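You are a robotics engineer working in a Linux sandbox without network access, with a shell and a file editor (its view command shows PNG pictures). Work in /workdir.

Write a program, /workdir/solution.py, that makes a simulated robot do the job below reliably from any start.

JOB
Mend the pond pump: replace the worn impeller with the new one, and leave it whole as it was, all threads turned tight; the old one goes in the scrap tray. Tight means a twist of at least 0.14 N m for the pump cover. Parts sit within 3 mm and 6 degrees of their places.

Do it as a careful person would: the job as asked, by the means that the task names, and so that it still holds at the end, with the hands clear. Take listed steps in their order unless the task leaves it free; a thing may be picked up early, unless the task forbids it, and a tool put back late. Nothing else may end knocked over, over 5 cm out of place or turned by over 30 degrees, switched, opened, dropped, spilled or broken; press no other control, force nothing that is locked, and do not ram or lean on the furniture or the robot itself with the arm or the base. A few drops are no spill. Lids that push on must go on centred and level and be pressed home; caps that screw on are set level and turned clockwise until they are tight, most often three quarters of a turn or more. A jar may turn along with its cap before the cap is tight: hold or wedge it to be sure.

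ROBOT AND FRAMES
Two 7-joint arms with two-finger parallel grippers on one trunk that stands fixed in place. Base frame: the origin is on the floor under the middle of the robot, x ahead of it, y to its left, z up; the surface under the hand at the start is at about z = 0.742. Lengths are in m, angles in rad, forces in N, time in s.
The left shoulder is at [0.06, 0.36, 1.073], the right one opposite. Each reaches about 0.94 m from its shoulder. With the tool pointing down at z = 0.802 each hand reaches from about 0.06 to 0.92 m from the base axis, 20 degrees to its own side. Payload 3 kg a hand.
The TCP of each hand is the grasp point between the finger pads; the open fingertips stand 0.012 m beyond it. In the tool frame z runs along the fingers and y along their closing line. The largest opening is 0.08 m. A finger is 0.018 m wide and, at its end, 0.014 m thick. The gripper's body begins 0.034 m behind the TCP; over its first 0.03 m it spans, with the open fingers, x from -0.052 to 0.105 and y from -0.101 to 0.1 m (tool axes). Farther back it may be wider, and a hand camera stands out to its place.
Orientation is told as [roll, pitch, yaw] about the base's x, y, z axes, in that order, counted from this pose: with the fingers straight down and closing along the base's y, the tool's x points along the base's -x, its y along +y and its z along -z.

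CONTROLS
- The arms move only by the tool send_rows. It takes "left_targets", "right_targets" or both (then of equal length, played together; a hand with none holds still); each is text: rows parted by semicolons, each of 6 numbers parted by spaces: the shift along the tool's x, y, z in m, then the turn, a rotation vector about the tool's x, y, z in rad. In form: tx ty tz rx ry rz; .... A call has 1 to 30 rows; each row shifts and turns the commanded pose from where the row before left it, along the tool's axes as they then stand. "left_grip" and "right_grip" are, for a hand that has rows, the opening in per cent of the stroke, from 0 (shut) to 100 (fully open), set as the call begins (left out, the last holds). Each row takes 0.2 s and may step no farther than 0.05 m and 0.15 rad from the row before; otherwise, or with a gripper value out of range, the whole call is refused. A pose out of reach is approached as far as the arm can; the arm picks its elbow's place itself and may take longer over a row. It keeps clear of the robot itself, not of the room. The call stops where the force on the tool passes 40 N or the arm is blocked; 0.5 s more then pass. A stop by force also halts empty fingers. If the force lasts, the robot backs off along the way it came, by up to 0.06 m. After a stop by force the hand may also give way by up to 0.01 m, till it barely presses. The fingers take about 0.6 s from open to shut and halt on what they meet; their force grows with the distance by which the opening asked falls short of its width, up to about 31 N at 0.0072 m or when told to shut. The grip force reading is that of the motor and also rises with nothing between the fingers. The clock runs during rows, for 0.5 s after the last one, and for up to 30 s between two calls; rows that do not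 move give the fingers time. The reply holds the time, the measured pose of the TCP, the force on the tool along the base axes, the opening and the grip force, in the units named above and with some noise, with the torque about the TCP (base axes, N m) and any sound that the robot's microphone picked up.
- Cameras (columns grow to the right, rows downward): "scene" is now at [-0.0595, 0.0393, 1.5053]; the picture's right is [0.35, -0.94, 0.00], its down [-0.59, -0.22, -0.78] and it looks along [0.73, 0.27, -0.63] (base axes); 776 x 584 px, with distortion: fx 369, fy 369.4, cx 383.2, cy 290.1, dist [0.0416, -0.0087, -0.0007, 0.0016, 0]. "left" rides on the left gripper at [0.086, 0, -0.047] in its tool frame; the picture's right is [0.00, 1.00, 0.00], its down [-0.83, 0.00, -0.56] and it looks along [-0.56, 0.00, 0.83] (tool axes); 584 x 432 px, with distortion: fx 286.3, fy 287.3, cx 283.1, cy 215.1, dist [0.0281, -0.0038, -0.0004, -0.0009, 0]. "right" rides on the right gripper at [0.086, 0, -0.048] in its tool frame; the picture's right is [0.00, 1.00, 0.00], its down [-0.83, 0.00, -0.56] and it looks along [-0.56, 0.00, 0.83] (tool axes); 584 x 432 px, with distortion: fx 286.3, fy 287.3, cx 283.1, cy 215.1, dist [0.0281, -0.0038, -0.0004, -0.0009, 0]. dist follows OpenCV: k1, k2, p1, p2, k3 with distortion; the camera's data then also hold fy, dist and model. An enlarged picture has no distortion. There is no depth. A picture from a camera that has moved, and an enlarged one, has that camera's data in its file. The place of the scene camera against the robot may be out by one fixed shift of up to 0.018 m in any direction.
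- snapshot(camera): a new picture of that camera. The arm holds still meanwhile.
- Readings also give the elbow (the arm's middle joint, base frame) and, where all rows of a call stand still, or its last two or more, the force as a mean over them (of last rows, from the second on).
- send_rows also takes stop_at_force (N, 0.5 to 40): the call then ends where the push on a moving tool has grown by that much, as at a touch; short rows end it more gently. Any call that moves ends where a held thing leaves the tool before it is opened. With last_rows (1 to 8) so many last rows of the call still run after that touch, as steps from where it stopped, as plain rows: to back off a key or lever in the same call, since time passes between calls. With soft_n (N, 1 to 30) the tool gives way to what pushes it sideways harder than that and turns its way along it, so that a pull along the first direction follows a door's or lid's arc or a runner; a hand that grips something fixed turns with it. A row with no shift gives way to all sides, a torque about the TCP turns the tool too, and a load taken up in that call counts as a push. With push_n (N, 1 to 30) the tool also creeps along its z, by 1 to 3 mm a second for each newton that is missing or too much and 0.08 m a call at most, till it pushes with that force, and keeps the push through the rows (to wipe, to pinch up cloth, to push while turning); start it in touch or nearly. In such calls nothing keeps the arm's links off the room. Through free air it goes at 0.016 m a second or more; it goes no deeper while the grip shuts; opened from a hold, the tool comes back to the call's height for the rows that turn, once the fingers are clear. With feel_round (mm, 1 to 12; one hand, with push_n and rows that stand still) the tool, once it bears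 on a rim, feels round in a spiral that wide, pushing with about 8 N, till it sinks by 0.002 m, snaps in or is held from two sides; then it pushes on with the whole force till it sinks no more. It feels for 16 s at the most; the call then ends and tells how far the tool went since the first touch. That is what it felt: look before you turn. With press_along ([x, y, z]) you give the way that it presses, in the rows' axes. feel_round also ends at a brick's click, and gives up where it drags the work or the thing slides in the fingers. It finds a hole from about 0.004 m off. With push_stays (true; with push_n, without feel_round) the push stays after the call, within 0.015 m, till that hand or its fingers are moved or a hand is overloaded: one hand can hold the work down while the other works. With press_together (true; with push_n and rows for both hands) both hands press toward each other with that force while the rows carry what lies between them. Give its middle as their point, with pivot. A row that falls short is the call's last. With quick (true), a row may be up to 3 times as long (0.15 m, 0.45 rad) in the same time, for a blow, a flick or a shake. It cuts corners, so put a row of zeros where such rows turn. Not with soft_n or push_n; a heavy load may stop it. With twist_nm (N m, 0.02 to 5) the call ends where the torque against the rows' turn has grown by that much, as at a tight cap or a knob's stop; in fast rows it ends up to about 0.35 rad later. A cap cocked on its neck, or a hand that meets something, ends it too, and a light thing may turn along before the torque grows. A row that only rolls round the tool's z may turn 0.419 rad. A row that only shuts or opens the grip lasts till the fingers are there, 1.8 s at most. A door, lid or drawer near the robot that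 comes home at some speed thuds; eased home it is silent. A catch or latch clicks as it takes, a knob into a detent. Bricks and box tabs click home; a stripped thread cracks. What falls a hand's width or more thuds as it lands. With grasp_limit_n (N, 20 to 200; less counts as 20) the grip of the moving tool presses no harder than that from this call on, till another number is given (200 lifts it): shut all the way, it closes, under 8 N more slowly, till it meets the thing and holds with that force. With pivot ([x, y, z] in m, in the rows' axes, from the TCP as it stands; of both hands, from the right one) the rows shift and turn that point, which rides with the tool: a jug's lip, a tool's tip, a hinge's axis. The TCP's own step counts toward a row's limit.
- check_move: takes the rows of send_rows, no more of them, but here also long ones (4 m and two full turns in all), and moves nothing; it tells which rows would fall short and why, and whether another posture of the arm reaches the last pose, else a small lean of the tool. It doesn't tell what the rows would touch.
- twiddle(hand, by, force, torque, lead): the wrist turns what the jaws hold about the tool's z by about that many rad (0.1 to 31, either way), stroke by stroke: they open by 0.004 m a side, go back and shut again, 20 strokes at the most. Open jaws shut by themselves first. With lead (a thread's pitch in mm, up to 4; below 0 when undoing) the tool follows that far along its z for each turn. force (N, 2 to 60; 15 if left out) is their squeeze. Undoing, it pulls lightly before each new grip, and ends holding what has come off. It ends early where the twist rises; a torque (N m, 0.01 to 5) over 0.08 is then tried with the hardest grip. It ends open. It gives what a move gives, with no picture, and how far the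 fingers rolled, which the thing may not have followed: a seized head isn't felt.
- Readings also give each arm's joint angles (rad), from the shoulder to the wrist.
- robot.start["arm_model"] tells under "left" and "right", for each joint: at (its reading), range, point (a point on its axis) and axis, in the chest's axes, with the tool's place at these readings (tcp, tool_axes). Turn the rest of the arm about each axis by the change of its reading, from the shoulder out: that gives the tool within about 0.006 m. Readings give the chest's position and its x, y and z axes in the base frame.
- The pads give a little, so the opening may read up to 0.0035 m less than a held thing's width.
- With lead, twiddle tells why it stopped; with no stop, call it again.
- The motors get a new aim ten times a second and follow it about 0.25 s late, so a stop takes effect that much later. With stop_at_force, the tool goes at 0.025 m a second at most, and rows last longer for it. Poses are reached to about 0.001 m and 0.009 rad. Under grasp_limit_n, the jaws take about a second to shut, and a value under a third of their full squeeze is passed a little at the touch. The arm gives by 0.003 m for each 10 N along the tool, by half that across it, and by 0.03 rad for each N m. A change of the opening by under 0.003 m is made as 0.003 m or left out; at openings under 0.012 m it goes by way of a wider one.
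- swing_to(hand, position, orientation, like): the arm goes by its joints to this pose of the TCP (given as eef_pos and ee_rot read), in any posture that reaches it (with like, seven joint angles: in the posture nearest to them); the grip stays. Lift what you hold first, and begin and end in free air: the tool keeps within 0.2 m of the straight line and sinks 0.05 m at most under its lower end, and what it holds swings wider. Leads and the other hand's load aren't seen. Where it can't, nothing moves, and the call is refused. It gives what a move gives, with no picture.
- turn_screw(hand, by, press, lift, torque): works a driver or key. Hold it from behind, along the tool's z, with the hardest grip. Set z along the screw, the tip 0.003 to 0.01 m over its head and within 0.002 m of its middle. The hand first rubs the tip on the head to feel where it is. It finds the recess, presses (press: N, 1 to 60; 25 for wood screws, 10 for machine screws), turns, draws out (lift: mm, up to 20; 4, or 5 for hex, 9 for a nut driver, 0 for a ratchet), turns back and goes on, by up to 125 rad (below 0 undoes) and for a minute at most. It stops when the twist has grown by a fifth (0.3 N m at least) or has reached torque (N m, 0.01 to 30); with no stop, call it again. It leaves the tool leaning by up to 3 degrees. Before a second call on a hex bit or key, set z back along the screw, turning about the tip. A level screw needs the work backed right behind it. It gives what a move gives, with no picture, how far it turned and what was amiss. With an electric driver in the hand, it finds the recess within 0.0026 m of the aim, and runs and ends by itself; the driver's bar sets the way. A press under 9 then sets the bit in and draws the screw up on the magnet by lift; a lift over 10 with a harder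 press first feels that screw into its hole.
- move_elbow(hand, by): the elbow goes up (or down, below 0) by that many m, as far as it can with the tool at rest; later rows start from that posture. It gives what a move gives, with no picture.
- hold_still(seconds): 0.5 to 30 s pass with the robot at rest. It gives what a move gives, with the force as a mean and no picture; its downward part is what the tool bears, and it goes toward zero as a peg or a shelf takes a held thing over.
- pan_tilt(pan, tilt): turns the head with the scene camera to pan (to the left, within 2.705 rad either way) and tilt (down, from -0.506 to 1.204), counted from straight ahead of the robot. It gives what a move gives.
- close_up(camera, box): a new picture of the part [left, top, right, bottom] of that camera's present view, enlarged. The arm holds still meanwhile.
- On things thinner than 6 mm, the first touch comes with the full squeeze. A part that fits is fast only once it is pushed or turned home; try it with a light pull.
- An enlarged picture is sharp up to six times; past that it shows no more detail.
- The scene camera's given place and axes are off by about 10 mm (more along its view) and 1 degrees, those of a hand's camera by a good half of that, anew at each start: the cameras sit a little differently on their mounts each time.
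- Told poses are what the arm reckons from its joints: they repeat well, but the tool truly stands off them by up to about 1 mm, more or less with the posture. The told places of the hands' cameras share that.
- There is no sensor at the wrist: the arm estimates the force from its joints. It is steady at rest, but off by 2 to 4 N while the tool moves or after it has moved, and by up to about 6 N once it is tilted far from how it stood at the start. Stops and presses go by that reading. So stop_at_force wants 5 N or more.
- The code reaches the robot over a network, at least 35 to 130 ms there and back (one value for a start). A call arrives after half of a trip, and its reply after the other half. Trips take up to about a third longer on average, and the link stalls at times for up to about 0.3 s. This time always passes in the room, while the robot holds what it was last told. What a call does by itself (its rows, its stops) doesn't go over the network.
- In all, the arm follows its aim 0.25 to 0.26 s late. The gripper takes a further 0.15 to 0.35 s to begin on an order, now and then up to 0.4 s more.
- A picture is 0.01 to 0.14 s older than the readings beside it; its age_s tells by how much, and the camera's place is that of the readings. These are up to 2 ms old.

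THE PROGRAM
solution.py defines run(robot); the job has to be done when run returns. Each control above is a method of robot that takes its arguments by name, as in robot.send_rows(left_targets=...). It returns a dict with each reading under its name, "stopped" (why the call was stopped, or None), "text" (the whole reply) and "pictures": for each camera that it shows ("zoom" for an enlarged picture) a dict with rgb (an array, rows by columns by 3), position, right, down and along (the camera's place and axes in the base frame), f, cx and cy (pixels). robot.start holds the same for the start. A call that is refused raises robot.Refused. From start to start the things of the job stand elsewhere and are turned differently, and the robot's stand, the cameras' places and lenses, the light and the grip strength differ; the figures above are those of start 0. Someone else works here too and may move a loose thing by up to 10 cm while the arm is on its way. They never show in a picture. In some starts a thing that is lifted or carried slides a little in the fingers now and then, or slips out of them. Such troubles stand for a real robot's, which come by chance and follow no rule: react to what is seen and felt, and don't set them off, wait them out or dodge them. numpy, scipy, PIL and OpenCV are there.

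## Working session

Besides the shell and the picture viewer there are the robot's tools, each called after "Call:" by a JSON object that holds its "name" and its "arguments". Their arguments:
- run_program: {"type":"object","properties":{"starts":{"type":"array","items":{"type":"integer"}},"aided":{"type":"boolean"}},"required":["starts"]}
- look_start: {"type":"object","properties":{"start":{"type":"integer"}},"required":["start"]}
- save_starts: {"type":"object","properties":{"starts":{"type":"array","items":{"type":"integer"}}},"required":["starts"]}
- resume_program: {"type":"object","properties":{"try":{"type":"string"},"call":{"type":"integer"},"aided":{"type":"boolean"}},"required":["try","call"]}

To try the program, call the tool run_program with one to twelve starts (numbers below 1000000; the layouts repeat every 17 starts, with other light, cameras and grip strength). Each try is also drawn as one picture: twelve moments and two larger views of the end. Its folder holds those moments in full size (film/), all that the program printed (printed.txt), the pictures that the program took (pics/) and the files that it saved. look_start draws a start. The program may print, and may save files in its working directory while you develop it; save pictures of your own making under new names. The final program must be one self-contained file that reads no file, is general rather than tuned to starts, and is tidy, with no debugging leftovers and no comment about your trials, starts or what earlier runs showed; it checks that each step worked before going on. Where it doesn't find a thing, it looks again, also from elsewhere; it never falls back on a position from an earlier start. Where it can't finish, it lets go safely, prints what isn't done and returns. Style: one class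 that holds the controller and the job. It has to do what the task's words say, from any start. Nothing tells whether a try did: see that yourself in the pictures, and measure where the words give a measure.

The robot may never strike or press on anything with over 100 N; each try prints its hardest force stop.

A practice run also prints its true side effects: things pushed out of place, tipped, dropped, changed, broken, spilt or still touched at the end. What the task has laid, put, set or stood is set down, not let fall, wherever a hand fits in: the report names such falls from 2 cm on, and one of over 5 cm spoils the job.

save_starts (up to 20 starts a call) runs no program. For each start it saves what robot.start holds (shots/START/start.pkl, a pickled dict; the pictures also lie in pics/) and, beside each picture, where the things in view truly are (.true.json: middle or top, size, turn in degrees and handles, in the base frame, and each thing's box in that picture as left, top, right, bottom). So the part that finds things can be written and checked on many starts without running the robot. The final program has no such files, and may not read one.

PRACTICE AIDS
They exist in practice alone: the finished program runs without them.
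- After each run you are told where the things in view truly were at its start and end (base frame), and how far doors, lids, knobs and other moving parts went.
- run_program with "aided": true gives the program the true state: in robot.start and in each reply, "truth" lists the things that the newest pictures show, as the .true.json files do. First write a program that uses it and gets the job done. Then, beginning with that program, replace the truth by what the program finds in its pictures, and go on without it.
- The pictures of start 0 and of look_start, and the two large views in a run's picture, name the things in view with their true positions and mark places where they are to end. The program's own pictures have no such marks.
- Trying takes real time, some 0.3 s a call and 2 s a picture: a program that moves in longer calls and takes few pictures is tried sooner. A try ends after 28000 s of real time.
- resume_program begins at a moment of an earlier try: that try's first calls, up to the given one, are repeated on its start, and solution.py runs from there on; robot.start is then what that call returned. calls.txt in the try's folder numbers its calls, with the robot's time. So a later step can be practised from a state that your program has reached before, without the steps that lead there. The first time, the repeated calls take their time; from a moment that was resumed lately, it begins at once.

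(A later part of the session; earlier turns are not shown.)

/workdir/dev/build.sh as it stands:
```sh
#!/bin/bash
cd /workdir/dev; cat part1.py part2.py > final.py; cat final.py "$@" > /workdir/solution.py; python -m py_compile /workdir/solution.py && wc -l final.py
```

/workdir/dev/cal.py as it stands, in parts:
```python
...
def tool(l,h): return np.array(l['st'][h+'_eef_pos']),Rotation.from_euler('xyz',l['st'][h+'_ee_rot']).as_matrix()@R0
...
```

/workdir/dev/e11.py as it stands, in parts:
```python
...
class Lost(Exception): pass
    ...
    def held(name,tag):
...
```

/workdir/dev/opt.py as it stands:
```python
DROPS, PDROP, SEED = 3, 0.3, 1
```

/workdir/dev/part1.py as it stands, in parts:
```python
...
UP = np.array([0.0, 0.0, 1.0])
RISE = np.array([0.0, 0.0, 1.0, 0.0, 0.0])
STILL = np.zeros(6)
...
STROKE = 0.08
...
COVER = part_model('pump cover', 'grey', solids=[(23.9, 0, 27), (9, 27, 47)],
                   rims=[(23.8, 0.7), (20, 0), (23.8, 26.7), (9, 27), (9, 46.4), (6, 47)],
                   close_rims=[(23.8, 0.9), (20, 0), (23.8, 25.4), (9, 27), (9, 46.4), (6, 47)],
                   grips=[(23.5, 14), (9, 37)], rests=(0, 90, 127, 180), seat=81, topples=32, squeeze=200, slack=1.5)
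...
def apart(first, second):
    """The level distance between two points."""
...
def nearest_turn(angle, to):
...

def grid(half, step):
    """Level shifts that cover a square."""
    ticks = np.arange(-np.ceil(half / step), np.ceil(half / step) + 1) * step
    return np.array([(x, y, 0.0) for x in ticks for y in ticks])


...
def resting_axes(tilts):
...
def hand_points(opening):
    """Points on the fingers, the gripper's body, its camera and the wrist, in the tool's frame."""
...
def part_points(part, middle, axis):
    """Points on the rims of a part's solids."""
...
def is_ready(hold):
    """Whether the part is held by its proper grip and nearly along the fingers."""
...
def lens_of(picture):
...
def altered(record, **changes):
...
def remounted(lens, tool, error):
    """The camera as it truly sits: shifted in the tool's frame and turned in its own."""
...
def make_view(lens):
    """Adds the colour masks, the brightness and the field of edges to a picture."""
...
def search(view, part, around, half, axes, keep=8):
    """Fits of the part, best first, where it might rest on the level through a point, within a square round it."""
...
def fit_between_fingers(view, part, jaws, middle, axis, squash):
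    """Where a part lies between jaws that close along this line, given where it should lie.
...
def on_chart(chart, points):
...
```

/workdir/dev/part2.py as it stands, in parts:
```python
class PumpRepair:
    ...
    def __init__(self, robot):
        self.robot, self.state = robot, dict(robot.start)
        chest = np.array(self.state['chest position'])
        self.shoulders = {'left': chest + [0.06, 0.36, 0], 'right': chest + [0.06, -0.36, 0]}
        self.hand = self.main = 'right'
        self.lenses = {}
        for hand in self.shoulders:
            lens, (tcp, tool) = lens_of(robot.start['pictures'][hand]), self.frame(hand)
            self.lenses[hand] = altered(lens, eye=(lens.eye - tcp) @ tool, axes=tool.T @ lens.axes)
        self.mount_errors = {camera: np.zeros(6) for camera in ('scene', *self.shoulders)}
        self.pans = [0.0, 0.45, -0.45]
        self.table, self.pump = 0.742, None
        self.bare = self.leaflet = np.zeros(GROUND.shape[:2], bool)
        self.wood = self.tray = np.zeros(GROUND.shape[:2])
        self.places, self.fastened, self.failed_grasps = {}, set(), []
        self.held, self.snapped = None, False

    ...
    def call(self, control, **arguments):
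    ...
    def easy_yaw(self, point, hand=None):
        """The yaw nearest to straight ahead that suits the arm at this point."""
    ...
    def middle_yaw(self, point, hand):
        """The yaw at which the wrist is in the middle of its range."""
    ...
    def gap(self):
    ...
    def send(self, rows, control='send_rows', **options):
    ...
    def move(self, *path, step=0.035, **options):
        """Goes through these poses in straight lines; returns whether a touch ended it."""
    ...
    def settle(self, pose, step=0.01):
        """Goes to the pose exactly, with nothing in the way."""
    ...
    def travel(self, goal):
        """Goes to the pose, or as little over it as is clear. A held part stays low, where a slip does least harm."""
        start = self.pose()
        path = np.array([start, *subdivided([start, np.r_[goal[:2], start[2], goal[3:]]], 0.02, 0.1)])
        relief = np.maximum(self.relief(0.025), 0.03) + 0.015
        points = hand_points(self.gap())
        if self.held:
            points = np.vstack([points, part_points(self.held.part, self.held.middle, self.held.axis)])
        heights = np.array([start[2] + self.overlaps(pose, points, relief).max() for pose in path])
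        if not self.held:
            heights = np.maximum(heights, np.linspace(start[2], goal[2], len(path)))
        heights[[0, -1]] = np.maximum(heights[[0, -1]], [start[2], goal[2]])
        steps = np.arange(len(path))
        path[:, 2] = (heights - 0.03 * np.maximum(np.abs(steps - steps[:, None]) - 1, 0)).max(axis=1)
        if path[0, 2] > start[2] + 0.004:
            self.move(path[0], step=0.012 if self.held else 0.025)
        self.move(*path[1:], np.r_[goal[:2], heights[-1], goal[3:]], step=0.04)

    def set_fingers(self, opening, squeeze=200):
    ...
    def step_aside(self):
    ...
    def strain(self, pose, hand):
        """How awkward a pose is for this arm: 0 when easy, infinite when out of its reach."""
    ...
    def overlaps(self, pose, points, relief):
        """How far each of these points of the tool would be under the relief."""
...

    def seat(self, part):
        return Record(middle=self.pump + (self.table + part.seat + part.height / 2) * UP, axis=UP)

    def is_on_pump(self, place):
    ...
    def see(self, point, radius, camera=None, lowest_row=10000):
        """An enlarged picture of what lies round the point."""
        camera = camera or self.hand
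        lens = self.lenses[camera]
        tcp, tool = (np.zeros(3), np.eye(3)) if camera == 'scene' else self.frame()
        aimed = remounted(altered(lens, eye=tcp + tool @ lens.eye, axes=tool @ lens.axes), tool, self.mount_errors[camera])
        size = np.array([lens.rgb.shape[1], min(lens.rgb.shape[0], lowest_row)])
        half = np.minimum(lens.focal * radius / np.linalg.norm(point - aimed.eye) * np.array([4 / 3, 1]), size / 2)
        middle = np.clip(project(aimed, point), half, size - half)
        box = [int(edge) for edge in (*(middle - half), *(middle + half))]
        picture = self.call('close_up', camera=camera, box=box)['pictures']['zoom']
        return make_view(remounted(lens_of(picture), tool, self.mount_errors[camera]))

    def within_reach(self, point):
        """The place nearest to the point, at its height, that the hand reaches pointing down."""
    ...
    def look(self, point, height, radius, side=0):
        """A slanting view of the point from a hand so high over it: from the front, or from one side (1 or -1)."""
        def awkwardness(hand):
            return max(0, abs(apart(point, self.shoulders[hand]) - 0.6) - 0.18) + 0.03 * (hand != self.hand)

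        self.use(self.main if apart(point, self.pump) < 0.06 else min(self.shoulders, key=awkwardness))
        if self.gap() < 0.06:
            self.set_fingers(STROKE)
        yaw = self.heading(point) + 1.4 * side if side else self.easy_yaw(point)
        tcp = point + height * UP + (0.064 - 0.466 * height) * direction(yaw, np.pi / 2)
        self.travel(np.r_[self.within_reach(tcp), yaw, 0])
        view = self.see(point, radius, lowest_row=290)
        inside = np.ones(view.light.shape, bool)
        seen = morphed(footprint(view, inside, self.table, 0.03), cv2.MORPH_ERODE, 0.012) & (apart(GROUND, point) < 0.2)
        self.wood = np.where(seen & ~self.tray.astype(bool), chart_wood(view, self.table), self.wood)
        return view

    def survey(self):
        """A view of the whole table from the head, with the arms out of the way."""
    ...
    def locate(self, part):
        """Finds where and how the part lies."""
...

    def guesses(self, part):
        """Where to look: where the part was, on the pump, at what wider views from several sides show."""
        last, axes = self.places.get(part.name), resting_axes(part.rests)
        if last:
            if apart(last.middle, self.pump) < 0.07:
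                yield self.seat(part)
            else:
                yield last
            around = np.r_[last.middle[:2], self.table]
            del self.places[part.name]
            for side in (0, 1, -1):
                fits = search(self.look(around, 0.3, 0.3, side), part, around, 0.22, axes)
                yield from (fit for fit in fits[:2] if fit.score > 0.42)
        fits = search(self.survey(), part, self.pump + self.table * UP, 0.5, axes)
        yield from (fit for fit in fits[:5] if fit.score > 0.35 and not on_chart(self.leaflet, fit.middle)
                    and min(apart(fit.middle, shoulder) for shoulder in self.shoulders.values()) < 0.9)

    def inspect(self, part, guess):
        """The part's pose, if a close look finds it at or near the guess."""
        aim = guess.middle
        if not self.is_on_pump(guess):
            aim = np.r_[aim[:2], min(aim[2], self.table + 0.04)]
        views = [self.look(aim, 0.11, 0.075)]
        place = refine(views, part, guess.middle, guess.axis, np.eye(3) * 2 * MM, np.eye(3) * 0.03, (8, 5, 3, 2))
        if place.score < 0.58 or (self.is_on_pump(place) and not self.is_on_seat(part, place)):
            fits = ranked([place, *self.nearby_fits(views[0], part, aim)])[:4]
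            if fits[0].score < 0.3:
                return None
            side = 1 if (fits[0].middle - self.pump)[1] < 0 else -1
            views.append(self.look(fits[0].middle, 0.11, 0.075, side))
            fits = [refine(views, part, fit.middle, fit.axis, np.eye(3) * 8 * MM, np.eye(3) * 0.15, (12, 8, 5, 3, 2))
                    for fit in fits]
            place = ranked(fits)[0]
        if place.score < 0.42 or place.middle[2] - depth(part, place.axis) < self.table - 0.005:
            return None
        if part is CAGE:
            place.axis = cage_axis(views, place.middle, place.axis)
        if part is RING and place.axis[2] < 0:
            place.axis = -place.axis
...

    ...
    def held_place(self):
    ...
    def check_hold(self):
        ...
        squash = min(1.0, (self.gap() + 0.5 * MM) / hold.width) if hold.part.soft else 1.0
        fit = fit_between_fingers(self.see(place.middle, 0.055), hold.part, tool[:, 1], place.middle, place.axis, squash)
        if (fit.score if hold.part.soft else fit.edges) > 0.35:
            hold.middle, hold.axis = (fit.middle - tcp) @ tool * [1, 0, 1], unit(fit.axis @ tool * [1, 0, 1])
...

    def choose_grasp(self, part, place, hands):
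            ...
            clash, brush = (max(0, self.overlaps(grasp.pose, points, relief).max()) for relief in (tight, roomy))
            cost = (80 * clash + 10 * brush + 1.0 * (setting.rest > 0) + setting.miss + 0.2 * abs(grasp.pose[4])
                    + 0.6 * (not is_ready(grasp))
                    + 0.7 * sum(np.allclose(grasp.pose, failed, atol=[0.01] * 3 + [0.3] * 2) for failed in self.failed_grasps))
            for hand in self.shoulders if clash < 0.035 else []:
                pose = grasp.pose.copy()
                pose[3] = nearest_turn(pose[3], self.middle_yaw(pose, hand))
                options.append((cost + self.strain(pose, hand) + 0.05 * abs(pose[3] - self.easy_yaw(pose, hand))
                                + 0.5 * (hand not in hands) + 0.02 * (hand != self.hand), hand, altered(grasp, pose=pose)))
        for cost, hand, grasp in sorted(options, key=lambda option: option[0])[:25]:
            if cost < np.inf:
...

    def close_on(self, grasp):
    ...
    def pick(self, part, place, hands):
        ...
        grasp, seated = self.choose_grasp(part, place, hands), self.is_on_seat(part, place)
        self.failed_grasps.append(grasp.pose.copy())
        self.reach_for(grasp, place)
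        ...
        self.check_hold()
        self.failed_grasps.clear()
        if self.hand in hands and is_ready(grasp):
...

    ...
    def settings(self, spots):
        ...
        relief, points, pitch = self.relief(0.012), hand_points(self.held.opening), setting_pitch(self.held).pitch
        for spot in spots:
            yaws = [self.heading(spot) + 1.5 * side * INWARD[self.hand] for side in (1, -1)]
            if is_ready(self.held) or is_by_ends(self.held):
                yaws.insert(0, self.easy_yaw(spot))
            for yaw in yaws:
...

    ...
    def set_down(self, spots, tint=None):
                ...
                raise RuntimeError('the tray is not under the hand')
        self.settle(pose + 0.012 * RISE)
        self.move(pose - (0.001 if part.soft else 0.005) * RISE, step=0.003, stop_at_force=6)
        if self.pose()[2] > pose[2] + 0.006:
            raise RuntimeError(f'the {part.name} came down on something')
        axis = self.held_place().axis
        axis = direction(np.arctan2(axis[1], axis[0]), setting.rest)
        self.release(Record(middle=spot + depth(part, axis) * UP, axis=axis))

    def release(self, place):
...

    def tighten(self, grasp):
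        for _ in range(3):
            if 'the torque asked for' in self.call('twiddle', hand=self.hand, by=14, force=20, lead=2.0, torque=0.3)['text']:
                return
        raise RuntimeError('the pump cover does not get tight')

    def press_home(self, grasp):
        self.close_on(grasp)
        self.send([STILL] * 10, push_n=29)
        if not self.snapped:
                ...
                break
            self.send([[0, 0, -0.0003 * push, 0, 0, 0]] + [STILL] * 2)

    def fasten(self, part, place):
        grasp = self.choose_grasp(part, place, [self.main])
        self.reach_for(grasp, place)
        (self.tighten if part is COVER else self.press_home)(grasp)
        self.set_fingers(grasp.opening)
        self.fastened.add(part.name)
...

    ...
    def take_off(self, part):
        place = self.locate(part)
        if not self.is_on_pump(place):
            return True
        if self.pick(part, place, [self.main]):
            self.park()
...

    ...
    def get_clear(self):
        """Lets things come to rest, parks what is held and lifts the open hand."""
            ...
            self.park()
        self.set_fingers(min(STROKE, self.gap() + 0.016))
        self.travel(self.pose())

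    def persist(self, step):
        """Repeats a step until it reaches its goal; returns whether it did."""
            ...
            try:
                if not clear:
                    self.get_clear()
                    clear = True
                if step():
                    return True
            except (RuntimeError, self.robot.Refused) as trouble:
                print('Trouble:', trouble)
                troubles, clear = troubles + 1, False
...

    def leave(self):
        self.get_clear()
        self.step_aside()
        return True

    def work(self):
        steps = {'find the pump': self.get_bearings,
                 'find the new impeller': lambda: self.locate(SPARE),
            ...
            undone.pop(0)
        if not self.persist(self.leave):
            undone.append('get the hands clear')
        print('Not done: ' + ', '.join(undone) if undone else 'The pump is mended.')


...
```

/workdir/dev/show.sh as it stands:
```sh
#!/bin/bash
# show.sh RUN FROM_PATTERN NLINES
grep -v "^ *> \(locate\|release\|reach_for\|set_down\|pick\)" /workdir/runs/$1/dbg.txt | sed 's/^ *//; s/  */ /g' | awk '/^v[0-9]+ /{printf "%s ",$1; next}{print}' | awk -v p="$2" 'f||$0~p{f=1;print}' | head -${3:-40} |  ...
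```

```bash
cd /workdir/dev; python - <<'EOF'
s=open('part2.py').read()
def rep(a,b):
    global s
    assert s.count(a)==1,(s.count(a),a); s=s.replace(a,b)
rep("self.places, self.fastened, self.failed_grasps = {}, set(), []","self.places, self.fastened, self.vain_poses = {}, set(), []")
# travel
rep('''        relief = np.maximum(self.relief(0.025), 0.03) + 0.015
        points = hand_points(self.gap())
        if self.held:
            points = np.vstack([points, part_points(self.held.part, self.held.middle, self.held.axis)])
        heights = np.array([start[2] + self.overlaps(pose, points, relief).max() for pose in path])
''','''        heights = self.clear_heights(path)
''')
rep('''    def seat(self, part):
''','''    def clear_heights(self, poses):
        """The least height for each pose at which the hand and what it holds pass over everything."""
        relief, points = np.maximum(self.relief(0.025), 0.03) + 0.015, hand_points(self.gap())
        if self.held:
            points = np.vstack([points, part_points(self.held.part, self.held.middle, self.held.axis)])
        return np.array([pose[2] + self.overlaps(pose, points, relief).max() for pose in poses])

    def seat(self, part):
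''')
rep('''        self.travel(np.r_[self.within_reach(tcp), yaw, 0])
        view = self.see(point, radius, lowest_row=290)
''','''        tcp[2] = max(tcp[2], *self.clear_heights([np.r_[self.within_reach(tcp), yaw, 0]]))
        self.travel(np.r_[self.within_reach(tcp), yaw, 0])
        view = self.see(point, radius, lowest_row=290)
''')
a=s.index('    def guesses(self, part):'); b=s.index('    def inspect(self, part, guess):')
s=s[:a]+'''    def guesses(self, part):
        """Where to look closely: where the part was, and at what is like it in wider views."""
        last = self.places.get(part.name)
        if last:
            yield self.seat(part) if apart(last.middle, self.pump) < 0.07 else last
            del self.places[part.name]
        for view, around, half in self.wide_views(last):
            fits = [fit for fit in search(view, part, around, half, resting_axes(part.rests))
                    if not on_chart(self.leaflet, fit.middle)
                    and min(apart(fit.middle, shoulder) for shoulder in self.shoulders.values()) < 0.9]
            count, least = (5, 0.35) if half > 0.3 else (2, 0.42)
            yield from (fit for fit in fits[:count] if fit.score > least)

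    def wide_views(self, last):
        """Views, each with the square of table that it shows: round the last place, from the head, round the pump."""
        middle = self.pump + self.table * UP
        for side in (0, 1, -1) if last else ():
            around = np.r_[last.middle[:2], self.table]
            yield self.look(around, 0.3, 0.3, side), around, 0.22
        yield self.survey(), middle, 0.5
        for x, y, side in ((0.03, 0.15, -1), (0, 0.45, 0), (-0.2, 0, 0), (0.03, -0.15, 1), (0, -0.45, 0)):
            around = middle + [x, y, 0]
            yield self.look(around, 0.3, 0.3, side), around, 0.22

'''+s[b:]
rep('''            cost = (80 * clash + 10 * brush + 1.0 * (setting.rest > 0) + setting.miss + 0.2 * abs(grasp.pose[4])
                    + 0.6 * (not is_ready(grasp))
                    + 0.7 * sum(np.allclose(grasp.pose, failed, atol=[0.01] * 3 + [0.3] * 2) for failed in self.failed_grasps))
            for hand in self.shoulders if clash < 0.035 else []:
                pose = grasp.pose.copy()
                pose[3] = nearest_turn(pose[3], self.middle_yaw(pose, hand))
                options.append((cost + self.strain(pose, hand) + 0.05 * abs(pose[3] - self.easy_yaw(pose, hand))
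                                + 0.5 * (hand not in hands) + 0.02 * (hand != self.hand), hand, altered(grasp, pose=pose)))
''','''            cost = (80 * clash + 10 * brush + 1.0 * (setting.rest > 0) + setting.miss + 0.2 * abs(grasp.pose[4])
                    + 0.6 * (not is_ready(grasp)) + 0.7 * sum(alike(grasp.pose, vain) for vain in self.vain_poses))
            for hand in self.shoulders if clash < 0.035 else []:
                pose = grasp.pose.copy()
                pose[3] = nearest_turn(pose[3], self.middle_yaw(pose, hand))
                effort = (self.strain(pose, hand) + 0.05 * abs(pose[3] - self.easy_yaw(pose, hand))
                          + 0.5 * (hand not in hands) + 0.02 * (hand != self.hand))
                options.append((cost + effort, hand, altered(grasp, pose=pose)))
''')
rep("self.failed_grasps.append(grasp.pose.copy())","self.vain_poses.append(grasp.pose.copy())")
rep("self.failed_grasps.clear()","self.vain_poses.clear()")
rep('''        for spot in spots:
            yaws =''','''        for spot in spots:
            if any(apart(spot, vain) < 0.07 for vain in self.vain_poses):
                continue
            yaws =''')
rep('''        self.settle(pose + 0.012 * RISE)
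''','''        self.vain_poses.append(pose)
        self.settle(pose + 0.012 * RISE)
''')
rep('''            raise RuntimeError(f'the {part.name} came down on something')
''','''            raise RuntimeError(f'the {part.name} came down on something')
        self.vain_poses.clear()
''')
rep('''    def tighten(self, grasp):
        for _ in range(3):
            if 'the torque asked for' in self.call('twiddle', hand=self.hand, by=14, force=20, lead=2.0, torque=0.3)['text']:
                return
''','''    def tighten(self):
        for _ in range(3):
            reply = self.call('twiddle', hand=self.hand, by=14, force=20, lead=2.0, torque=0.3)
            if 'the torque asked for' in reply['text']:
                return
''')
rep('''    def press_home(self, grasp):
        self.close_on(grasp)
''','''    def press_home(self):
        """Presses the gripped cage down until it snaps, and eases off."""
''')
rep('''            self.send([[0, 0, -0.0003 * push, 0, 0, 0]] + [STILL] * 2)
''','''            self.send([[0, 0, -0.0003 * push, 0, 0, 0]] + [STILL] * 2)
        if not self.snapped:
            raise RuntimeError('the strainer cage has not snapped home')
''')
rep('''        (self.tighten if part is COVER else self.press_home)(grasp)
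''','''        if part is COVER:
            self.tighten()
        else:
            self.close_on(grasp)
            self.press_home()
''')
rep('''        self.set_fingers(min(STROKE, self.gap() + 0.016))
        self.travel(self.pose())
''','''        self.set_fingers(min(STROKE, self.gap() + 0.016))
        self.travel(self.pose())
        return True
''')
rep('''                if not clear:
                    self.get_clear()
                    clear = True
                if step():
                    return True
            except (RuntimeError, self.robot.Refused) as trouble:
''','''                clear = clear or self.get_clear()
                if step():
                    return True
            except (RuntimeError, ValueError, self.robot.Refused) as trouble:
''')
rep('''    def leave(self):
        self.get_clear()
        self.step_aside()
''','''    def leave(self):
        """Takes the hand away. A part that could not be parked is lowered until it touches, and left there."""
        if self.held:
            self.move(self.pose() - (self.pose()[2] - self.table) * RISE, step=0.004, stop_at_force=6)
            self.release(self.held_place())
        self.step_aside()
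''')
rep('''        if not self.persist(self.leave):
''','''        self.persist(self.get_clear)
        if not self.persist(self.leave):
''')
open('part2.py','w').write(s)
s=open('part1.py').read()
rep('''def grid(half, step):
''','''def alike(first, second):
    """Whether two poses of a hand are much the same."""
    return np.allclose(np.r_[first[:3], nearest_turn(first[3], second[3]), first[4]], second, atol=[0.01] * 3 + [0.3] * 2)


def grid(half, step):
''')
open('part1.py','w').write(s)
EOF
awk 'length>120{print FILENAME": "FNR": "length}' part1.py part2.py; grep -n "close_on\b" part2.py
```

```text
part1.py: 93: 122
part2.py: 211: 123
part2.py: 341: 121
374:    def close_on(self, grasp):
398:        self.close_on(grasp)
520:            self.close_on(grasp)
```

```bash
cd /workdir/dev; python - <<'EOF'
s=open('part2.py').read()
def rep(a,b):
    global s
    assert s.count(a)==1,(s.count(a),a); s=s.replace(a,b)
rep('''        aimed = remounted(altered(lens, eye=tcp + tool @ lens.eye, axes=tool @ lens.axes), tool, self.mount_errors[camera])
''','''        error = self.mount_errors[camera]
        aimed = remounted(altered(lens, eye=tcp + tool @ lens.eye, axes=tool @ lens.axes), tool, error)
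''')
rep("return make_view(remounted(lens_of(picture), tool, self.mount_errors[camera]))","return make_view(remounted(lens_of(picture), tool, error))")
rep('''        fit = fit_between_fingers(self.see(place.middle, 0.055), hold.part, tool[:, 1], place.middle, place.axis, squash)
''','''        view = self.see(place.middle, 0.055)
        fit = fit_between_fingers(view, hold.part, tool[:, 1], place.middle, place.axis, squash)
''')
rep('''        place = self.locate(part)
        if not self.is_on_pump(place):
            return True
''','''        place = self.locate(part)
        if not self.is_on_pump(place) and not on_chart(self.tray, place.middle):
            return True
''')
open('part2.py','w').write(s)
s=open('part1.py').read()
rep('''    return np.allclose(np.r_[first[:3], nearest_turn(first[3], second[3]), first[4]], second, atol=[0.01] * 3 + [0.3] * 2)
''','''    return np.abs(first[:3] - second[:3]).max() < 0.01 and np.abs(nearest_turn(first[3:] - second[3:], 0)).max() < 0.3
''')
open('part1.py','w').write(s)
EOF
awk 'length>120{print FILENAME": "FNR": "length}' part1.py part2.py; echo "DROPS, PDROP, SEED = 3, 0.3, 2" > opt.py; ./build.sh dbg.py opt.py
```

```text
1229 final.py
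```

Call:
{"name": "run_program", "arguments": {"starts": [34,35,37,39,40,42,46,47], "aided": true}}

```text
start 34: the program ran to its end; ended at 638 s after 307 calls; force stops 0; side effects: none; picture: runs/024_start34/film.png
truly, at the start (base frame, m): new impeller middle [0.668, -0.037, 0.769], turned 158.0 degrees; filter ring middle [0.77, 0.05, 0.862], turned -90.0 degrees; pump cover middle [0.77, 0.05, 0.847], turned -90.0 degrees; strainer cage middle [0.77, 0.05, 0.851], turned -90.0 degrees; scrap tray top [0.651, 0.285, 0.746], turned -60.0 degrees; scrap tray middle [0.651, 0.285, 0.757], turned -60.0 degrees; spares holder middle [0.755, -0.159, 0.76], turned -65.0 degrees
truly, at the end (base frame, m): new impeller middle [0.77, 0.05, 0.818], turned 163.0 degrees; filter ring middle [0.77, 0.05, 0.862], turned -91.0 degrees; pump cover middle [0.77, 0.05, 0.847], turned 102.0 degrees; strainer cage middle [0.77, 0.05, 0.851], turned -89.0 degrees; worn impeller middle [0.657, 0.283, 0.773], turned -90.0 degrees; scrap tray top [0.651, 0.285, 0.746], turned -60.0 degrees
The pump is mended.
1 troubles ['the pump cover slipped from the fingers']

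start 35: the program ran to its end; ended at 771 s after 383 calls; force stops 0; side effects: none; picture: runs/024_start35/film.png
truly, at the start (base frame, m): new impeller middle [0.816, -0.241, 0.769], turned 70.0 degrees; filter ring middle [0.77, -0.1, 0.862], turned -90.0 degrees; pump cover middle [0.77, -0.1, 0.847], turned -90.0 degrees; strainer cage middle [0.77, -0.1, 0.851], turned -90.0 degrees; scrap tray top [0.674, 0.157, 0.746], turned -72.0 degrees; spares holder middle [0.667, -0.293, 0.76], turned -67.0 degrees; scrap tray middle [0.674, 0.157, 0.757], turned -72.0 degrees
truly, at the end (base frame, m): new impeller middle [0.769, -0.1, 0.818], turned -20.0 degrees; filter ring middle [0.77, -0.1, 0.862], turned -9.0 degrees; pump cover middle [0.77, -0.1, 0.847], turned 95.0 degrees; strainer cage middle [0.77, -0.1, 0.851], turned -90.0 degrees; worn impeller middle [0.675, 0.121, 0.773], turned -55.0 degrees; scrap tray top [0.674, 0.157, 0.746], turned -72.0 degrees
The pump is mended.
4 troubles ['the filter ring slipped from the fingers', 'the new impeller slipped from the finger', 'the worn impeller slipped from the finge']

start 37: the program ran to its end; ended at 890 s after 444 calls; force stops 0; side effects: none; picture: runs/024_start37/film.png
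truly, at the start (base frame, m): new impeller middle [0.608, -0.239, 0.755], turned 137.0 degrees; filter ring middle [0.77, 0.0, 0.862], turned -90.0 degrees; pump cover middle [0.77, 0.0, 0.847], turned -90.0 degrees; strainer cage middle [0.77, 0.0, 0.851], turned -90.0 degrees; scrap tray top [0.676, 0.297, 0.746], turned -57.0 degrees; scrap tray middle [0.676, 0.297, 0.757], turned -57.0 degrees; spares holder middle [0.673, -0.153, 0.76], turned -126.0 degrees
truly, at the end (base frame, m): filter ring middle [0.77, 0.0, 0.862], turned -117.0 degrees; pump cover middle [0.77, 0.0, 0.847], turned 101.0 degrees; strainer cage middle [0.77, 0.0, 0.851], turned -100.0 degrees; worn impeller middle [0.681, 0.3, 0.773], turned -90.0 degrees; scrap tray top [0.676, 0.297, 0.746], turned -57.0 degrees
The pump is mended.
9 troubles ['the filter ring slipped from the fingers', 'the hand met something on its way', 'the pump cover slipped from the fingers', 'the strainer cage slipped from the finge']

start 39: the program ran to its end; ended at 802 s after 390 calls; force stops 0; side effects: none; picture: runs/024_start39/film.png
truly, at the start (base frame, m): new impeller middle [0.539, -0.364, 0.769], turned 7.0 degrees; filter ring middle [0.67, -0.15, 0.862], turned -90.0 degrees; pump cover middle [0.67, -0.15, 0.847], turned -90.0 degrees; strainer cage middle [0.67, -0.15, 0.851], turned -90.0 degrees; scrap tray top [0.723, 0.023, 0.746], turned -67.0 degrees; spares holder middle [0.586, -0.377, 0.76], turned -116.0 degrees
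truly, at the end (base frame, m): new impeller middle [0.67, -0.15, 0.818], turned 7.0 degrees; filter ring middle [0.671, -0.15, 0.862], turned -135.0 degrees; pump cover middle [0.67, -0.15, 0.847], turned 89.0 degrees; strainer cage middle [0.67, -0.15, 0.851], turned 162.0 degrees; worn impeller middle [0.728, 0.017, 0.773], turned -89.0 degrees; scrap tray top [0.723, 0.023, 0.746], turned -67.0 degrees; spares holder middle [0.586, -0.377, 0.76], turned -116.0 degrees
The pump is mended.
4 troubles ['the filter ring is no longer where it wa', 'the strainer cage slipped from the finge']

start 40: the program ran to its end; ended at 988 s after 518 calls; force stops 0; side effects: none; picture: runs/024_start40/film.png
truly, at the start (base frame, m): new impeller middle [0.823, -0.146, 0.769], turned -33.0 degrees; filter ring middle [0.77, 0.0, 0.862], turned -90.0 degrees; pump cover middle [0.77, 0.0, 0.847], turned -90.0 degrees; strainer cage middle [0.77, 0.0, 0.851], turned -90.0 degrees; scrap tray top [0.84, 0.198, 0.746], turned -112.0 degrees; spares holder middle [0.622, -0.062, 0.76], turned -91.0 degrees
truly, at the end (base frame, m): new impeller middle [0.77, 0.0, 0.818], turned -117.0 degrees; filter ring middle [0.771, 0.0, 0.862], turned -89.0 degrees; pump cover middle [0.77, 0.0, 0.847], turned 92.0 degrees; strainer cage middle [0.77, 0.0, 0.851], turned 124.0 degrees; worn impeller middle [0.827, 0.201, 0.773], turned -90.0 degrees; scrap tray top [0.84, 0.198, 0.746], turned -112.0 degrees
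The pump is mended.
8 troubles ['the filter ring slipped from the fingers', 'the fingers did not close on the new imp', 'the strainer cage slipped from the finge']

start 42: the program ran to its end; ended at 685 s after 318 calls; force stops 0; side effects: none; picture: runs/024_start42/film.png
truly, at the start (base frame, m): new impeller middle [0.686, -0.249, 0.769], turned 119.0 degrees; filter ring middle [0.77, -0.05, 0.862], turned -90.0 degrees; pump cover middle [0.77, -0.05, 0.847], turned -90.0 degrees; strainer cage middle [0.77, -0.05, 0.851], turned -90.0 degrees; scrap tray top [0.785, 0.122, 0.746], turned -110.0 degrees; spares holder middle [0.74, -0.266, 0.76], turned -70.0 degrees; scrap tray middle [0.785, 0.122, 0.757], turned -110.0 degrees
truly, at the end (base frame, m): filter ring middle [0.77, -0.05, 0.862], turned -91.0 degrees; pump cover middle [0.77, -0.05, 0.847], turned 89.0 degrees; strainer cage middle [0.77, -0.05, 0.851], turned -86.0 degrees; worn impeller middle [0.781, 0.162, 0.773], turned 19.0 degrees; scrap tray top [0.785, 0.122, 0.746], turned -110.0 degrees
The pump is mended.
3 troubles ['the strainer cage slipped from the finge', 'the worn impeller slipped from the finge']

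start 46: the program ran to its end; ended at 1080 s after 451 calls; force stops 0; side effects: none; picture: runs/024_start46/film.png
truly, at the start (base frame, m): new impeller middle [0.758, -0.1, 0.769], turned -11.0 degrees; filter ring middle [0.72, 0.0, 0.862], turned -90.0 degrees; pump cover middle [0.72, 0.0, 0.847], turned -90.0 degrees; strainer cage middle [0.72, 0.0, 0.851], turned -90.0 degrees; scrap tray top [0.621, 0.192, 0.746], turned -53.0 degrees; scrap tray middle [0.621, 0.192, 0.757], turned -53.0 degrees; spares holder middle [0.572, -0.072, 0.76], turned -118.0 degrees
truly, at the end (base frame, m): new impeller middle [0.72, 0.0, 0.818], turned 19.0 degrees; filter ring middle [0.72, 0.001, 0.862], turned -89.0 degrees; pump cover middle [0.72, 0.0, 0.847], turned 89.0 degrees; strainer cage middle [0.977, -0.49, 0.77], turned -159.0 degrees; worn impeller middle [0.622, 0.185, 0.773], turned -90.0 degrees; scrap tray top [0.621, 0.192, 0.746], turned -53.0 degrees
Not done: press the strainer cage home
10 troubles ['the filter ring slipped from the fingers', 'the strainer cage is nowhere to be seen', 'the strainer cage slipped from the finge']

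start 47: the program ran to its end; ended at 768 s after 376 calls; force stops 0; side effects: none; picture: runs/024_start47/film.png
truly, at the start (base frame, m): new impeller middle [0.617, -0.279, 0.769], turned -108.0 degrees; filter ring middle [0.72, -0.05, 0.862], turned -90.0 degrees; pump cover middle [0.72, -0.05, 0.847], turned -90.0 degrees; strainer cage middle [0.72, -0.05, 0.851], turned -90.0 degrees; scrap tray top [0.592, 0.197, 0.746], turned -89.0 degrees; scrap tray middle [0.592, 0.197, 0.757], turned -89.0 degrees; spares holder middle [0.783, -0.238, 0.76], turned -72.0 degrees
truly, at the end (base frame, m): filter ring middle [0.72, -0.05, 0.862], turned -76.0 degrees; pump cover middle [0.72, -0.05, 0.847], turned 89.0 degrees; strainer cage middle [0.72, -0.05, 0.851], turned -91.0 degrees; worn impeller middle [0.599, 0.192, 0.773], turned -90.0 degrees; scrap tray top [0.592, 0.197, 0.746], turned -89.0 degrees
The pump is mended.
4 troubles ['the filter ring slipped from the fingers', 'the new impeller slipped from the finger']
```

```bash
cd /workdir/dev; ./show.sh 024_start46 "put_on.*strainer cage" 24 200; echo; for s in 37 40; do echo == $s; grep -n "###\|!!" ../runs/024_start$s/dbg.txt | sed 's/  */ /g; s/ q \[.*//' | cut -c1-200; done
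```

```text
> put_on #259 t580 strainer cage
v053 < inspect strainer cage ([ 0.6959 -0.2276 0.7701] tilt 0.1 hd -12 sc 0.86) -> ([ 0.6959 -0.2276 0.7698] tilt 0.1 hd -58 sc 0.85) TRUE err [ 0.9 0.4 -0.2] tilt 0
< choose_grasp right grasp([ 0.6959 -0.2277 0.7768 0. 0. ] w56 m[0. 0. 7.] a[-0. -0. -1.])
v054 < close_on 0.0561 37.7
v055 < check_hold m [-0.5 0. 6.2] a [-0.002 -0. -1. ] sc 0.70 gap 0.0561 TRUE err [ 1.2 -0.7 0.2] tilt 0
> insert #270 t597 
### DROP strainer cage [ 0.7125 -0.0757 0.9243 0. -0.003 ]
!! insert #272: RuntimeError('the strainer cage slipped from the fingers') right [ 0.7206 0.0002 0.9236 0. -0.002 ] gap 0.0799 q [0.457, 0.805, 0.061, 1.243, -0.049, 1.094, 0.522]
> get_clear #272 t602 
> put_on #276 t609 strainer cage
v056 < inspect strainer cage ([0.7212 0.0001 0.8516] tilt 0.0 hd 0 sc 0.00) -> None TRUE [0.977, -0.49, 0.77] tilt 90
v057 v058 v059 v060 v061 < inspect strainer cage ([ 0.9482 -0.4751 0.7695] tilt 89.9 hd 6 sc 0.40) -> None TRUE [0.977, -0.49, 0.77] tilt 90
v062 v063 v064 v065 v066 !! locate #303: RuntimeError('the strainer cage is nowhere to be seen') right [ 0.6441 -0.4497 1.0415 -0.002 -0.002 ] gap 0.0799 q [0.616, 0.22, -0.815, 1.948, 0.183, 1.047, -
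> get_clear #303 t683 
> put_on #306 t689 strainer cage
v067 v068 < inspect strainer cage ([ 0.9517 -0.4764 0.7691] tilt 89.7 hd -162 sc 0.50) -> None TRUE [0.977, -0.49, 0.77] tilt 90
v069 < inspect strainer cage ([ 0.9477 -0.4763 0.7703] tilt 90.4 hd 15 sc 0.46) -> None TRUE [0.977, -0.49, 0.77] tilt 90
v070 v071 v072 v073 v074 !! locate #326: RuntimeError('the strainer cage is nowhere to be seen') right [ 0.6458 -0.4502 1.0414 -0.002 -0.003 ] gap 0.0799 q [0.976, 0.428, -1.251, 1.927, 0.452, 1.114, 
> get_clear #326 t743 
> put_on #329 t749 strainer cage
v075 v076 < inspect strainer cage ([ 0.9524 -0.4748 0.7701] tilt 90.0 hd -158 sc 0.48) -> None TRUE [0.977, -0.49, 0.77] tilt 90
v077 v078 v079 v080 v081 !! locate #347: RuntimeError('the strainer cage is nowhere to be seen') right [ 0.646 -0.4502 1.0426 0.007 0. ] gap 0.0799 q [2.117, -0.258, -2.208, 1.934, -0.237, 1.065, 0.00
> get_clear #347 t801 
> put_on #350 t807 strainer cage

== 37
41:### DROP strainer cage [ 0.6148 0.0098 0.8227 0.002 -0.002 ]
42: !! set_down #76: RuntimeError('the strainer cage slipped from the fingers') left [ 0.5768 0.0125 0.8226 0.002 -0.004 ] gap 0.0799
61:### DROP filter ring [ 0.6454 0.0883 0.8049 -0.0019 0.009 ]
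62: !! set_down #99: RuntimeError('the filter ring slipped from the fingers') left [0.5682 0.1449 0.8043 0.007 0.012 ] gap 0.0799
82:### DROP pump cover [ 0.7166 -0.0216 0.8789 1.119 0.002 ]
84: !! set_down #125: RuntimeError('the pump cover slipped from the fingers') left [ 0.6274 -0.0583 0.8314 0.658 -0.005 ] gap 0.0799
157: !! reach_for #222: RuntimeError('the hand met something on its way') left [ 0.6457 -0.0698 0.783 -1.9448 -0.211 ] gap 0.0358
169: !! reach_for #236: RuntimeError('the hand met something on its way') left [ 0.6376 -0.0662 0.7845 -0.07 0.262 ] gap 0.0393
180: !! reach_for #250: RuntimeError('the hand met something on its way') left [ 0.6359 -0.0657 0.7847 -3.2036 -0.206 ] gap 0.0395
191: !! reach_for #264: RuntimeError('the hand met something on its way') left [ 0.6337 -0.0654 0.7844 -0.0502 0.266 ] gap 0.04
202: !! reach_for #277: RuntimeError('the hand met something on its way') left [ 0.6327 -0.0643 0.7858 -0.0502 0.262 ] gap 0.0388
213: !! reach_for #290: RuntimeError('the hand met something on its way') left [ 0.6291 -0.0642 0.786 -0.0252 0.256 ] gap 0.04
== 40
57: !! pick #88: RuntimeError('the filter ring slipped from the fingers') right [ 0.7695 -0.0004 0.9021 0.002 0. ] gap 0.0437
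72:### DROP filter ring [ 0.6732 0.0652 0.8315 -0.002 0.009 ]
73: !! set_down #111: RuntimeError('the filter ring slipped from the fingers') right [ 0.5933 0.1217 0.8047 -0.004 0.016 ] gap 0.08
150: !! close_on #213: RuntimeError('the fingers did not close on the new impeller as they should') right [ 0.8216 -0.1464 0.7937 0.2626 -0.208 ] gap 0.0
229:### DROP filter ring [ 0.6512 0.0771 0.8058 -0. -0.007 ]
230: !! insert #326: RuntimeError('the filter ring slipped from the fingers') right [ 0.7241 0.029 0.902 0.002 -0.002 ] gap 0.08
248: !! insert #349: RuntimeError('the filter ring slipped from the fingers') right [ 0.7698 -0.0001 0.9029 0. 0.005 ] gap 0.0435
264: !! pick #368: RuntimeError('the strainer cage slipped from the fingers') right [ 0.72 -0.2289 0.823 -0. -0.002 ] gap 0.0273
281:### DROP strainer cage [ 0.7432 -0.1154 0.8719 0.264 -0.005 ]
283: !! insert #394: RuntimeError('the strainer cage slipped from the fingers') right [ 0.7636 -0.0199 0.9262 0.04 0. ] gap 0.08
333: !! insert #462: RuntimeError('the strainer cage slipped from the fingers') right [ 0.7418 -0.128 0.8614 0. -0.002 ] gap 0.0029
```

View /workdir/runs/024_start46/film.png

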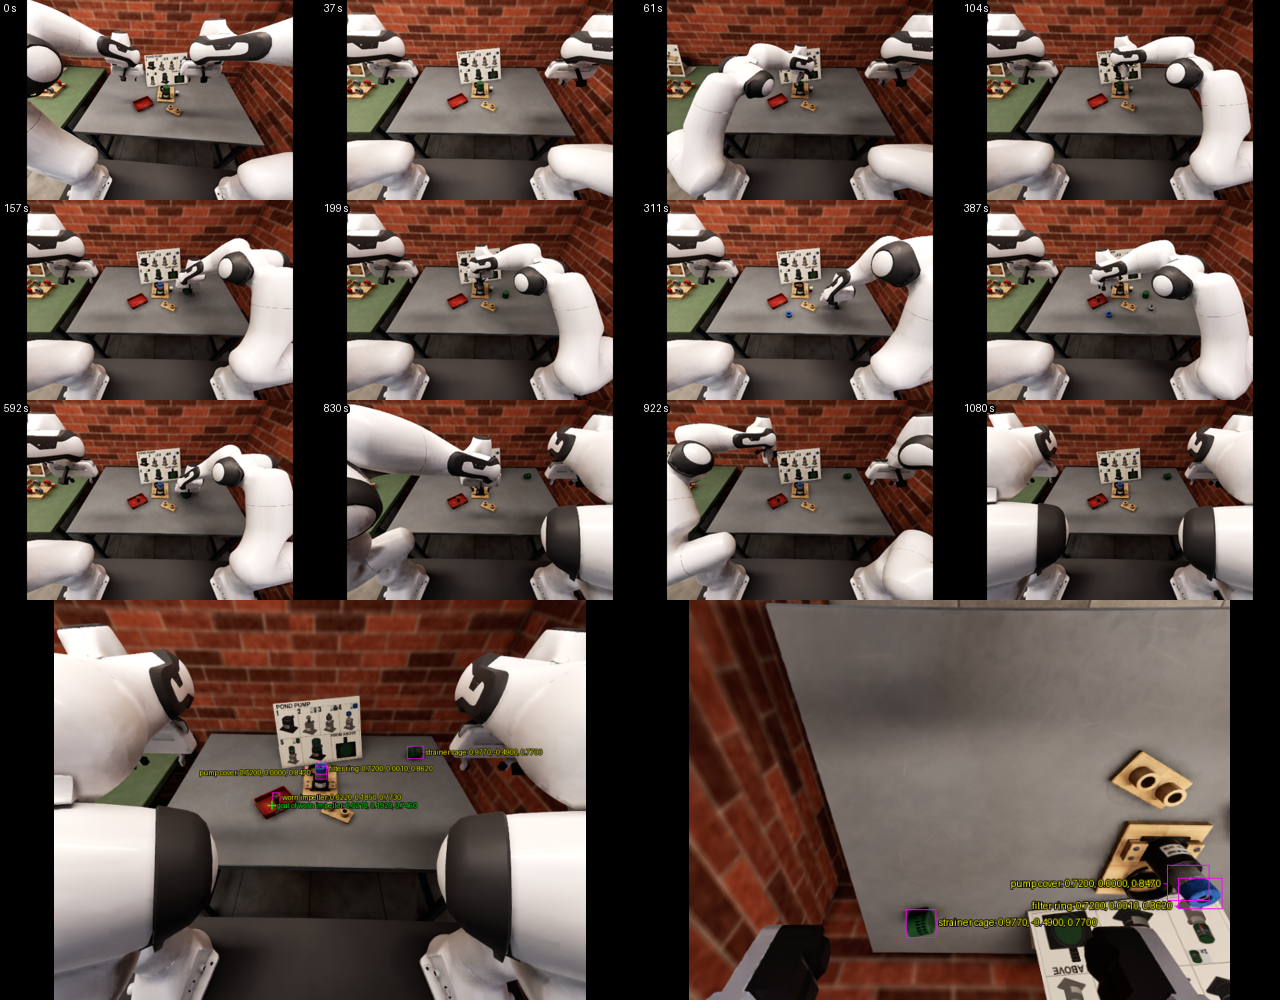

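```bash
cd /workdir/dev; f(){ sed -n "$2,$3p" ../runs/$1/dbg.txt | grep -v "^ *> \(locate\|release\|reach_for\|set_down\|pick\)" | sed 's/^ *//; s/  */ /g; s/ q \[.*//' | awk '/^v[0-9]+ /{printf "%s ",$1; next}{print}' | cut -c1-220; echo ----; }; f 024_start37 148 170;  f 024_start37 214 232; f 024_start40 141 163
```

```text
> put_on #215 t474 pump cover
v045 < inspect pump cover ([ 0.6398 -0.0836 0.7639] tilt 125.3 hd 68 sc 0.73) -> ([ 0.6401 -0.0835 0.7628] tilt 125.4 hd 69 sc 0.74) TRUE err [-0.9 0.5 -0.2] tilt 127
< choose_grasp left grasp([ 0.6445 -0.0723 0.7598 -1.9454 -0.2094] w18 m[-12.4 -0. -0.4] a[0.92 0. 0.4 ])
v046 #222 t488 send_rows {'stop_at_force': 10} [ 0.6457 -0.0698 0.783 -1.9448 -0.211 ] F [-1.2, -0.9, -0.2] gap 0.0358 stopped in row 6 (left hand): TOUCH's line, as far 
!! reach_for #222: RuntimeError('the hand met something on its way') left [ 0.6457 -0.0698 0.783 -1.9448 -0.211 ] gap 0.0358
> get_clear #222 t488 
> put_on #226 t494 pump cover
v047 v048 < inspect pump cover ([ 0.6401 -0.0835 0.7628] tilt 125.4 hd 69 sc 0.74) -> ([ 0.6241 -0.0656 0.7633] tilt 126.8 hd -4 sc 0.73) TRUE err [-0.9 1.4 0.3] tilt 127
< choose_grasp left grasp([ 0.6361 -0.0664 0.7601 -0.0683 0.2618] w18 m[12.5 -0. -0. ] a[-0.93 -0. 0.37])
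v049 #236 t514 send_rows {'stop_at_force': 10} [ 0.6376 -0.0662 0.7845 -0.07 0.262 ] F [1.3, -0.2, 1.8] gap 0.0393 stopped in row 6 (left hand): TOUCH's line, as far 
!! reach_for #236: RuntimeError('the hand met something on its way') left [ 0.6376 -0.0662 0.7845 -0.07 0.262 ] gap 0.0393
> get_clear #236 t514 
----
> get_clear #290 t603 
> put_on #294 t610 pump cover
v058 < inspect pump cover ([ 0.6159 -0.0628 0.7646] tilt 134.9 hd -2 sc 0.69) -> ([ 0.6156 -0.0629 0.7645] tilt 135.0 hd -1 sc 0.67) TRUE err [-2.4 1.1 2.5] tilt 126
< choose_grasp left grasp([ 0.6101 -0.0628 0.7761 -0.0136 0.2618] w47 m[-8.2 0. 9.8] a[-0.87 -0. 0.5 ])
v059 < close_on 0.0463 29.2
v060 < check_hold m [-8.7 0. 10.6] a [-0.932 -0. 0.363] sc 0.73 gap 0.0463 TRUE err [-0.6 0.4 0.8] tilt 126
< choose_setting left [ 0.504 -0.108 0.7427] [ 0.4948 -0.1156 0.7733 0.688 -0.3665]
#313 t638 send_rows {'stop_at_force': 6} [ 0.4952 -0.1156 0.7727 0.6855 -0.368 ] F [-0.4, -0.3, -0.4] gap 0.0463 stopped in row 7 (left hand): TOUCH's line, as far 
> put_on #316 t642 pump cover
v061 
----
< inspect worn impeller ([0.828 0.2 0.7729] tilt 0.0 hd 0 sc 0.00) -> ([0.8275 0.2 0.7732] tilt 0.3 hd 158 sc 0.90) TRUE err [ 0.5 -1. 0.2] tilt 0
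> put_on #202 t423 new impeller
v042 < inspect new impeller ([ 0.8222 -0.1462 0.7702] tilt 0.7 hd -178 sc 0.91) -> ([ 0.822 -0.1461 0.7695] tilt 0.7 hd -172 sc 0.93) TRUE err [-1. -0.1 0.5] tilt 0
< choose_grasp right grasp([ 0.8208 -0.1464 0.7939 0.2618 -0.2094] w31 m[ 3.8 -0. 24.1] a[-0.2 0. -0.98])
v043 !! close_on #213: RuntimeError('the fingers did not close on the new impeller as they should') right [ 0.8216 -0.1464 0.7937 0.2626 -0.208 ] gap 0.0
> get_clear #213 t449 
> put_on #217 t456 new impeller
v044 < inspect new impeller ([ 0.822 -0.1461 0.7695] tilt 0.7 hd -172 sc 0.93) -> None TRUE [0.734, -0.151, 0.755] tilt 81
v045 v046 < inspect new impeller ([ 0.7335 -0.1503 0.7561] tilt 80.6 hd 2 sc 0.83) -> ([ 0.7343 -0.1502 0.7542] tilt 79.1 hd 2 sc 0.68) TRUE err [ 0.3 0.8 -0.8] tilt 81
< choose_grasp right grasp([ 0.7544 -0.1495 0.7628 3.1773 -0.2094] w31 m[-18. 0. 12.6] a[ 0.92 0. -0.39])
v047 < close_on 0.0298 18.0
----
```

```bash
cd /workdir/dev; for r in 024_start35 024_start42; do ./show.sh $r "DROP worn" 8 200; echo ---; done; grep -h "!!" ../runs/02[234]_*/dbg.txt | grep "slipped" | grep -v "gap 0.0[78]" | sed 's/  */ /g; s/ q \[.*//; s/RuntimeError..the//; s/slipped from the fingers..//'
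```

```text
### DROP worn impeller [0.7023 0.0576 0.8392 0.005 0.002 ]
!! set_down #146: RuntimeError('the worn impeller slipped from the fingers') right [ 0.6715 0.1288 0.8388 -0.002 0.007 ] gap 0.0799 q [0.6, 1.082, 0.133, 0.972, -0.126, 1.101, 0.723]
> get_clear #146 t320 
> scrap #150 t327 
v032 v033 v034 < inspect worn impeller ([0.6721 0.1288 0.8147] tilt 0.0 hd -0 sc 0.00) -> ([0.7014 0.0643 0.7652] tilt 2.7 hd 114 sc 0.67) TRUE err [ 2.4 -2.7 -3.8] tilt 0
< choose_grasp right grasp([ 0.701 0.0652 0.7897 -0.5236 0. ] w31 m[-0.7 -0.5 24.5] a[ 0.04 0.03 -1. ])
v035 < close_on 0.0306 17.2
v036 < check_hold m [-0.1 0. 20.3] a [ 0.006 -0. -1. ] sc 0.79 gap 0.0306 TRUE err [1.1 0.3 0.3] tilt 0
---
### DROP worn impeller [ 0.657 -0.0563 0.8374 -0.002 0.005 ]
!! set_down #151: RuntimeError('the worn impeller slipped from the fingers') right [ 0.599 -0.0595 0.838 -0.003 0.009 ] gap 0.08 q [0.572, 0.541, -0.066, 1.953, 0.058, 0.66, 0.473]
> get_clear #151 t337 
> scrap #155 t344 
v035 v036 v037 < inspect worn impeller ([ 0.5997 -0.0596 0.8142] tilt 0.2 hd 106 sc 0.00) -> ([ 0.6299 -0.0574 0.7686] tilt 0.4 hd 134 sc 0.90) TRUE err [ 0.9 0.6 -0.4] tilt 0
< choose_grasp left grasp([ 0.6299 -0.0573 0.7931 0. 0. ] w31 m[-0.1 -0.1 24.5] a[ 0. 0. -1.])
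v038 < close_on 0.0304 18.6
v039 < check_hold m [-1.5 0. 23.9] a [ 0.005 0. -1. ] sc 0.59 gap 0.0304 TRUE err [0.7 0.2 0.4] tilt 1
---
 !! pick #66:  strainer cage  right [ 0.7195 -0.0498 0.9221 0.002 -0.005 ] gap 0.0354
 !! set_down #143:  worn impeller  right [0.4806 0.0364 0.8081 0.003 0.009 ] gap 0.009
 !! pick #313:  filter ring  right [ 0.5254 -0.2053 0.8048 0. 0.005 ] gap 0.0435
 !! insert #304:  filter ring  left [ 0.6111 0.0005 0.8726 -0.0016 -0.202 ] gap 0.0436
 !! insert #267:  filter ring  right [ 0.5705 -0.0992 0.8673 -0.002 0.003 ] gap 0.0432
 !! set_down #170:  worn impeller  right [ 0.6716 0.1286 0.8361 -0.001 0.005 ] gap 0.0187
 !! pick #88:  filter ring  right [ 0.7695 -0.0004 0.9021 0.002 0. ] gap 0.0437
 !! insert #349:  filter ring  right [ 0.7698 -0.0001 0.9029 0. 0.005 ] gap 0.0435
 !! pick #368:  strainer cage  right [ 0.72 -0.2289 0.823 -0. -0.002 ] gap 0.0273
 !! insert #462:  strainer cage  right [ 0.7418 -0.128 0.8614 0. -0.002 ] gap 0.0029
 !! pick #90:  filter ring  right [ 0.7209 -0.0007 0.9024 0. -0.003 ] gap 0.0432
 !! insert #324:  filter ring  right [ 0.7215 -0.0499 0.8989 0.002 -0. ] gap 0.0434
```

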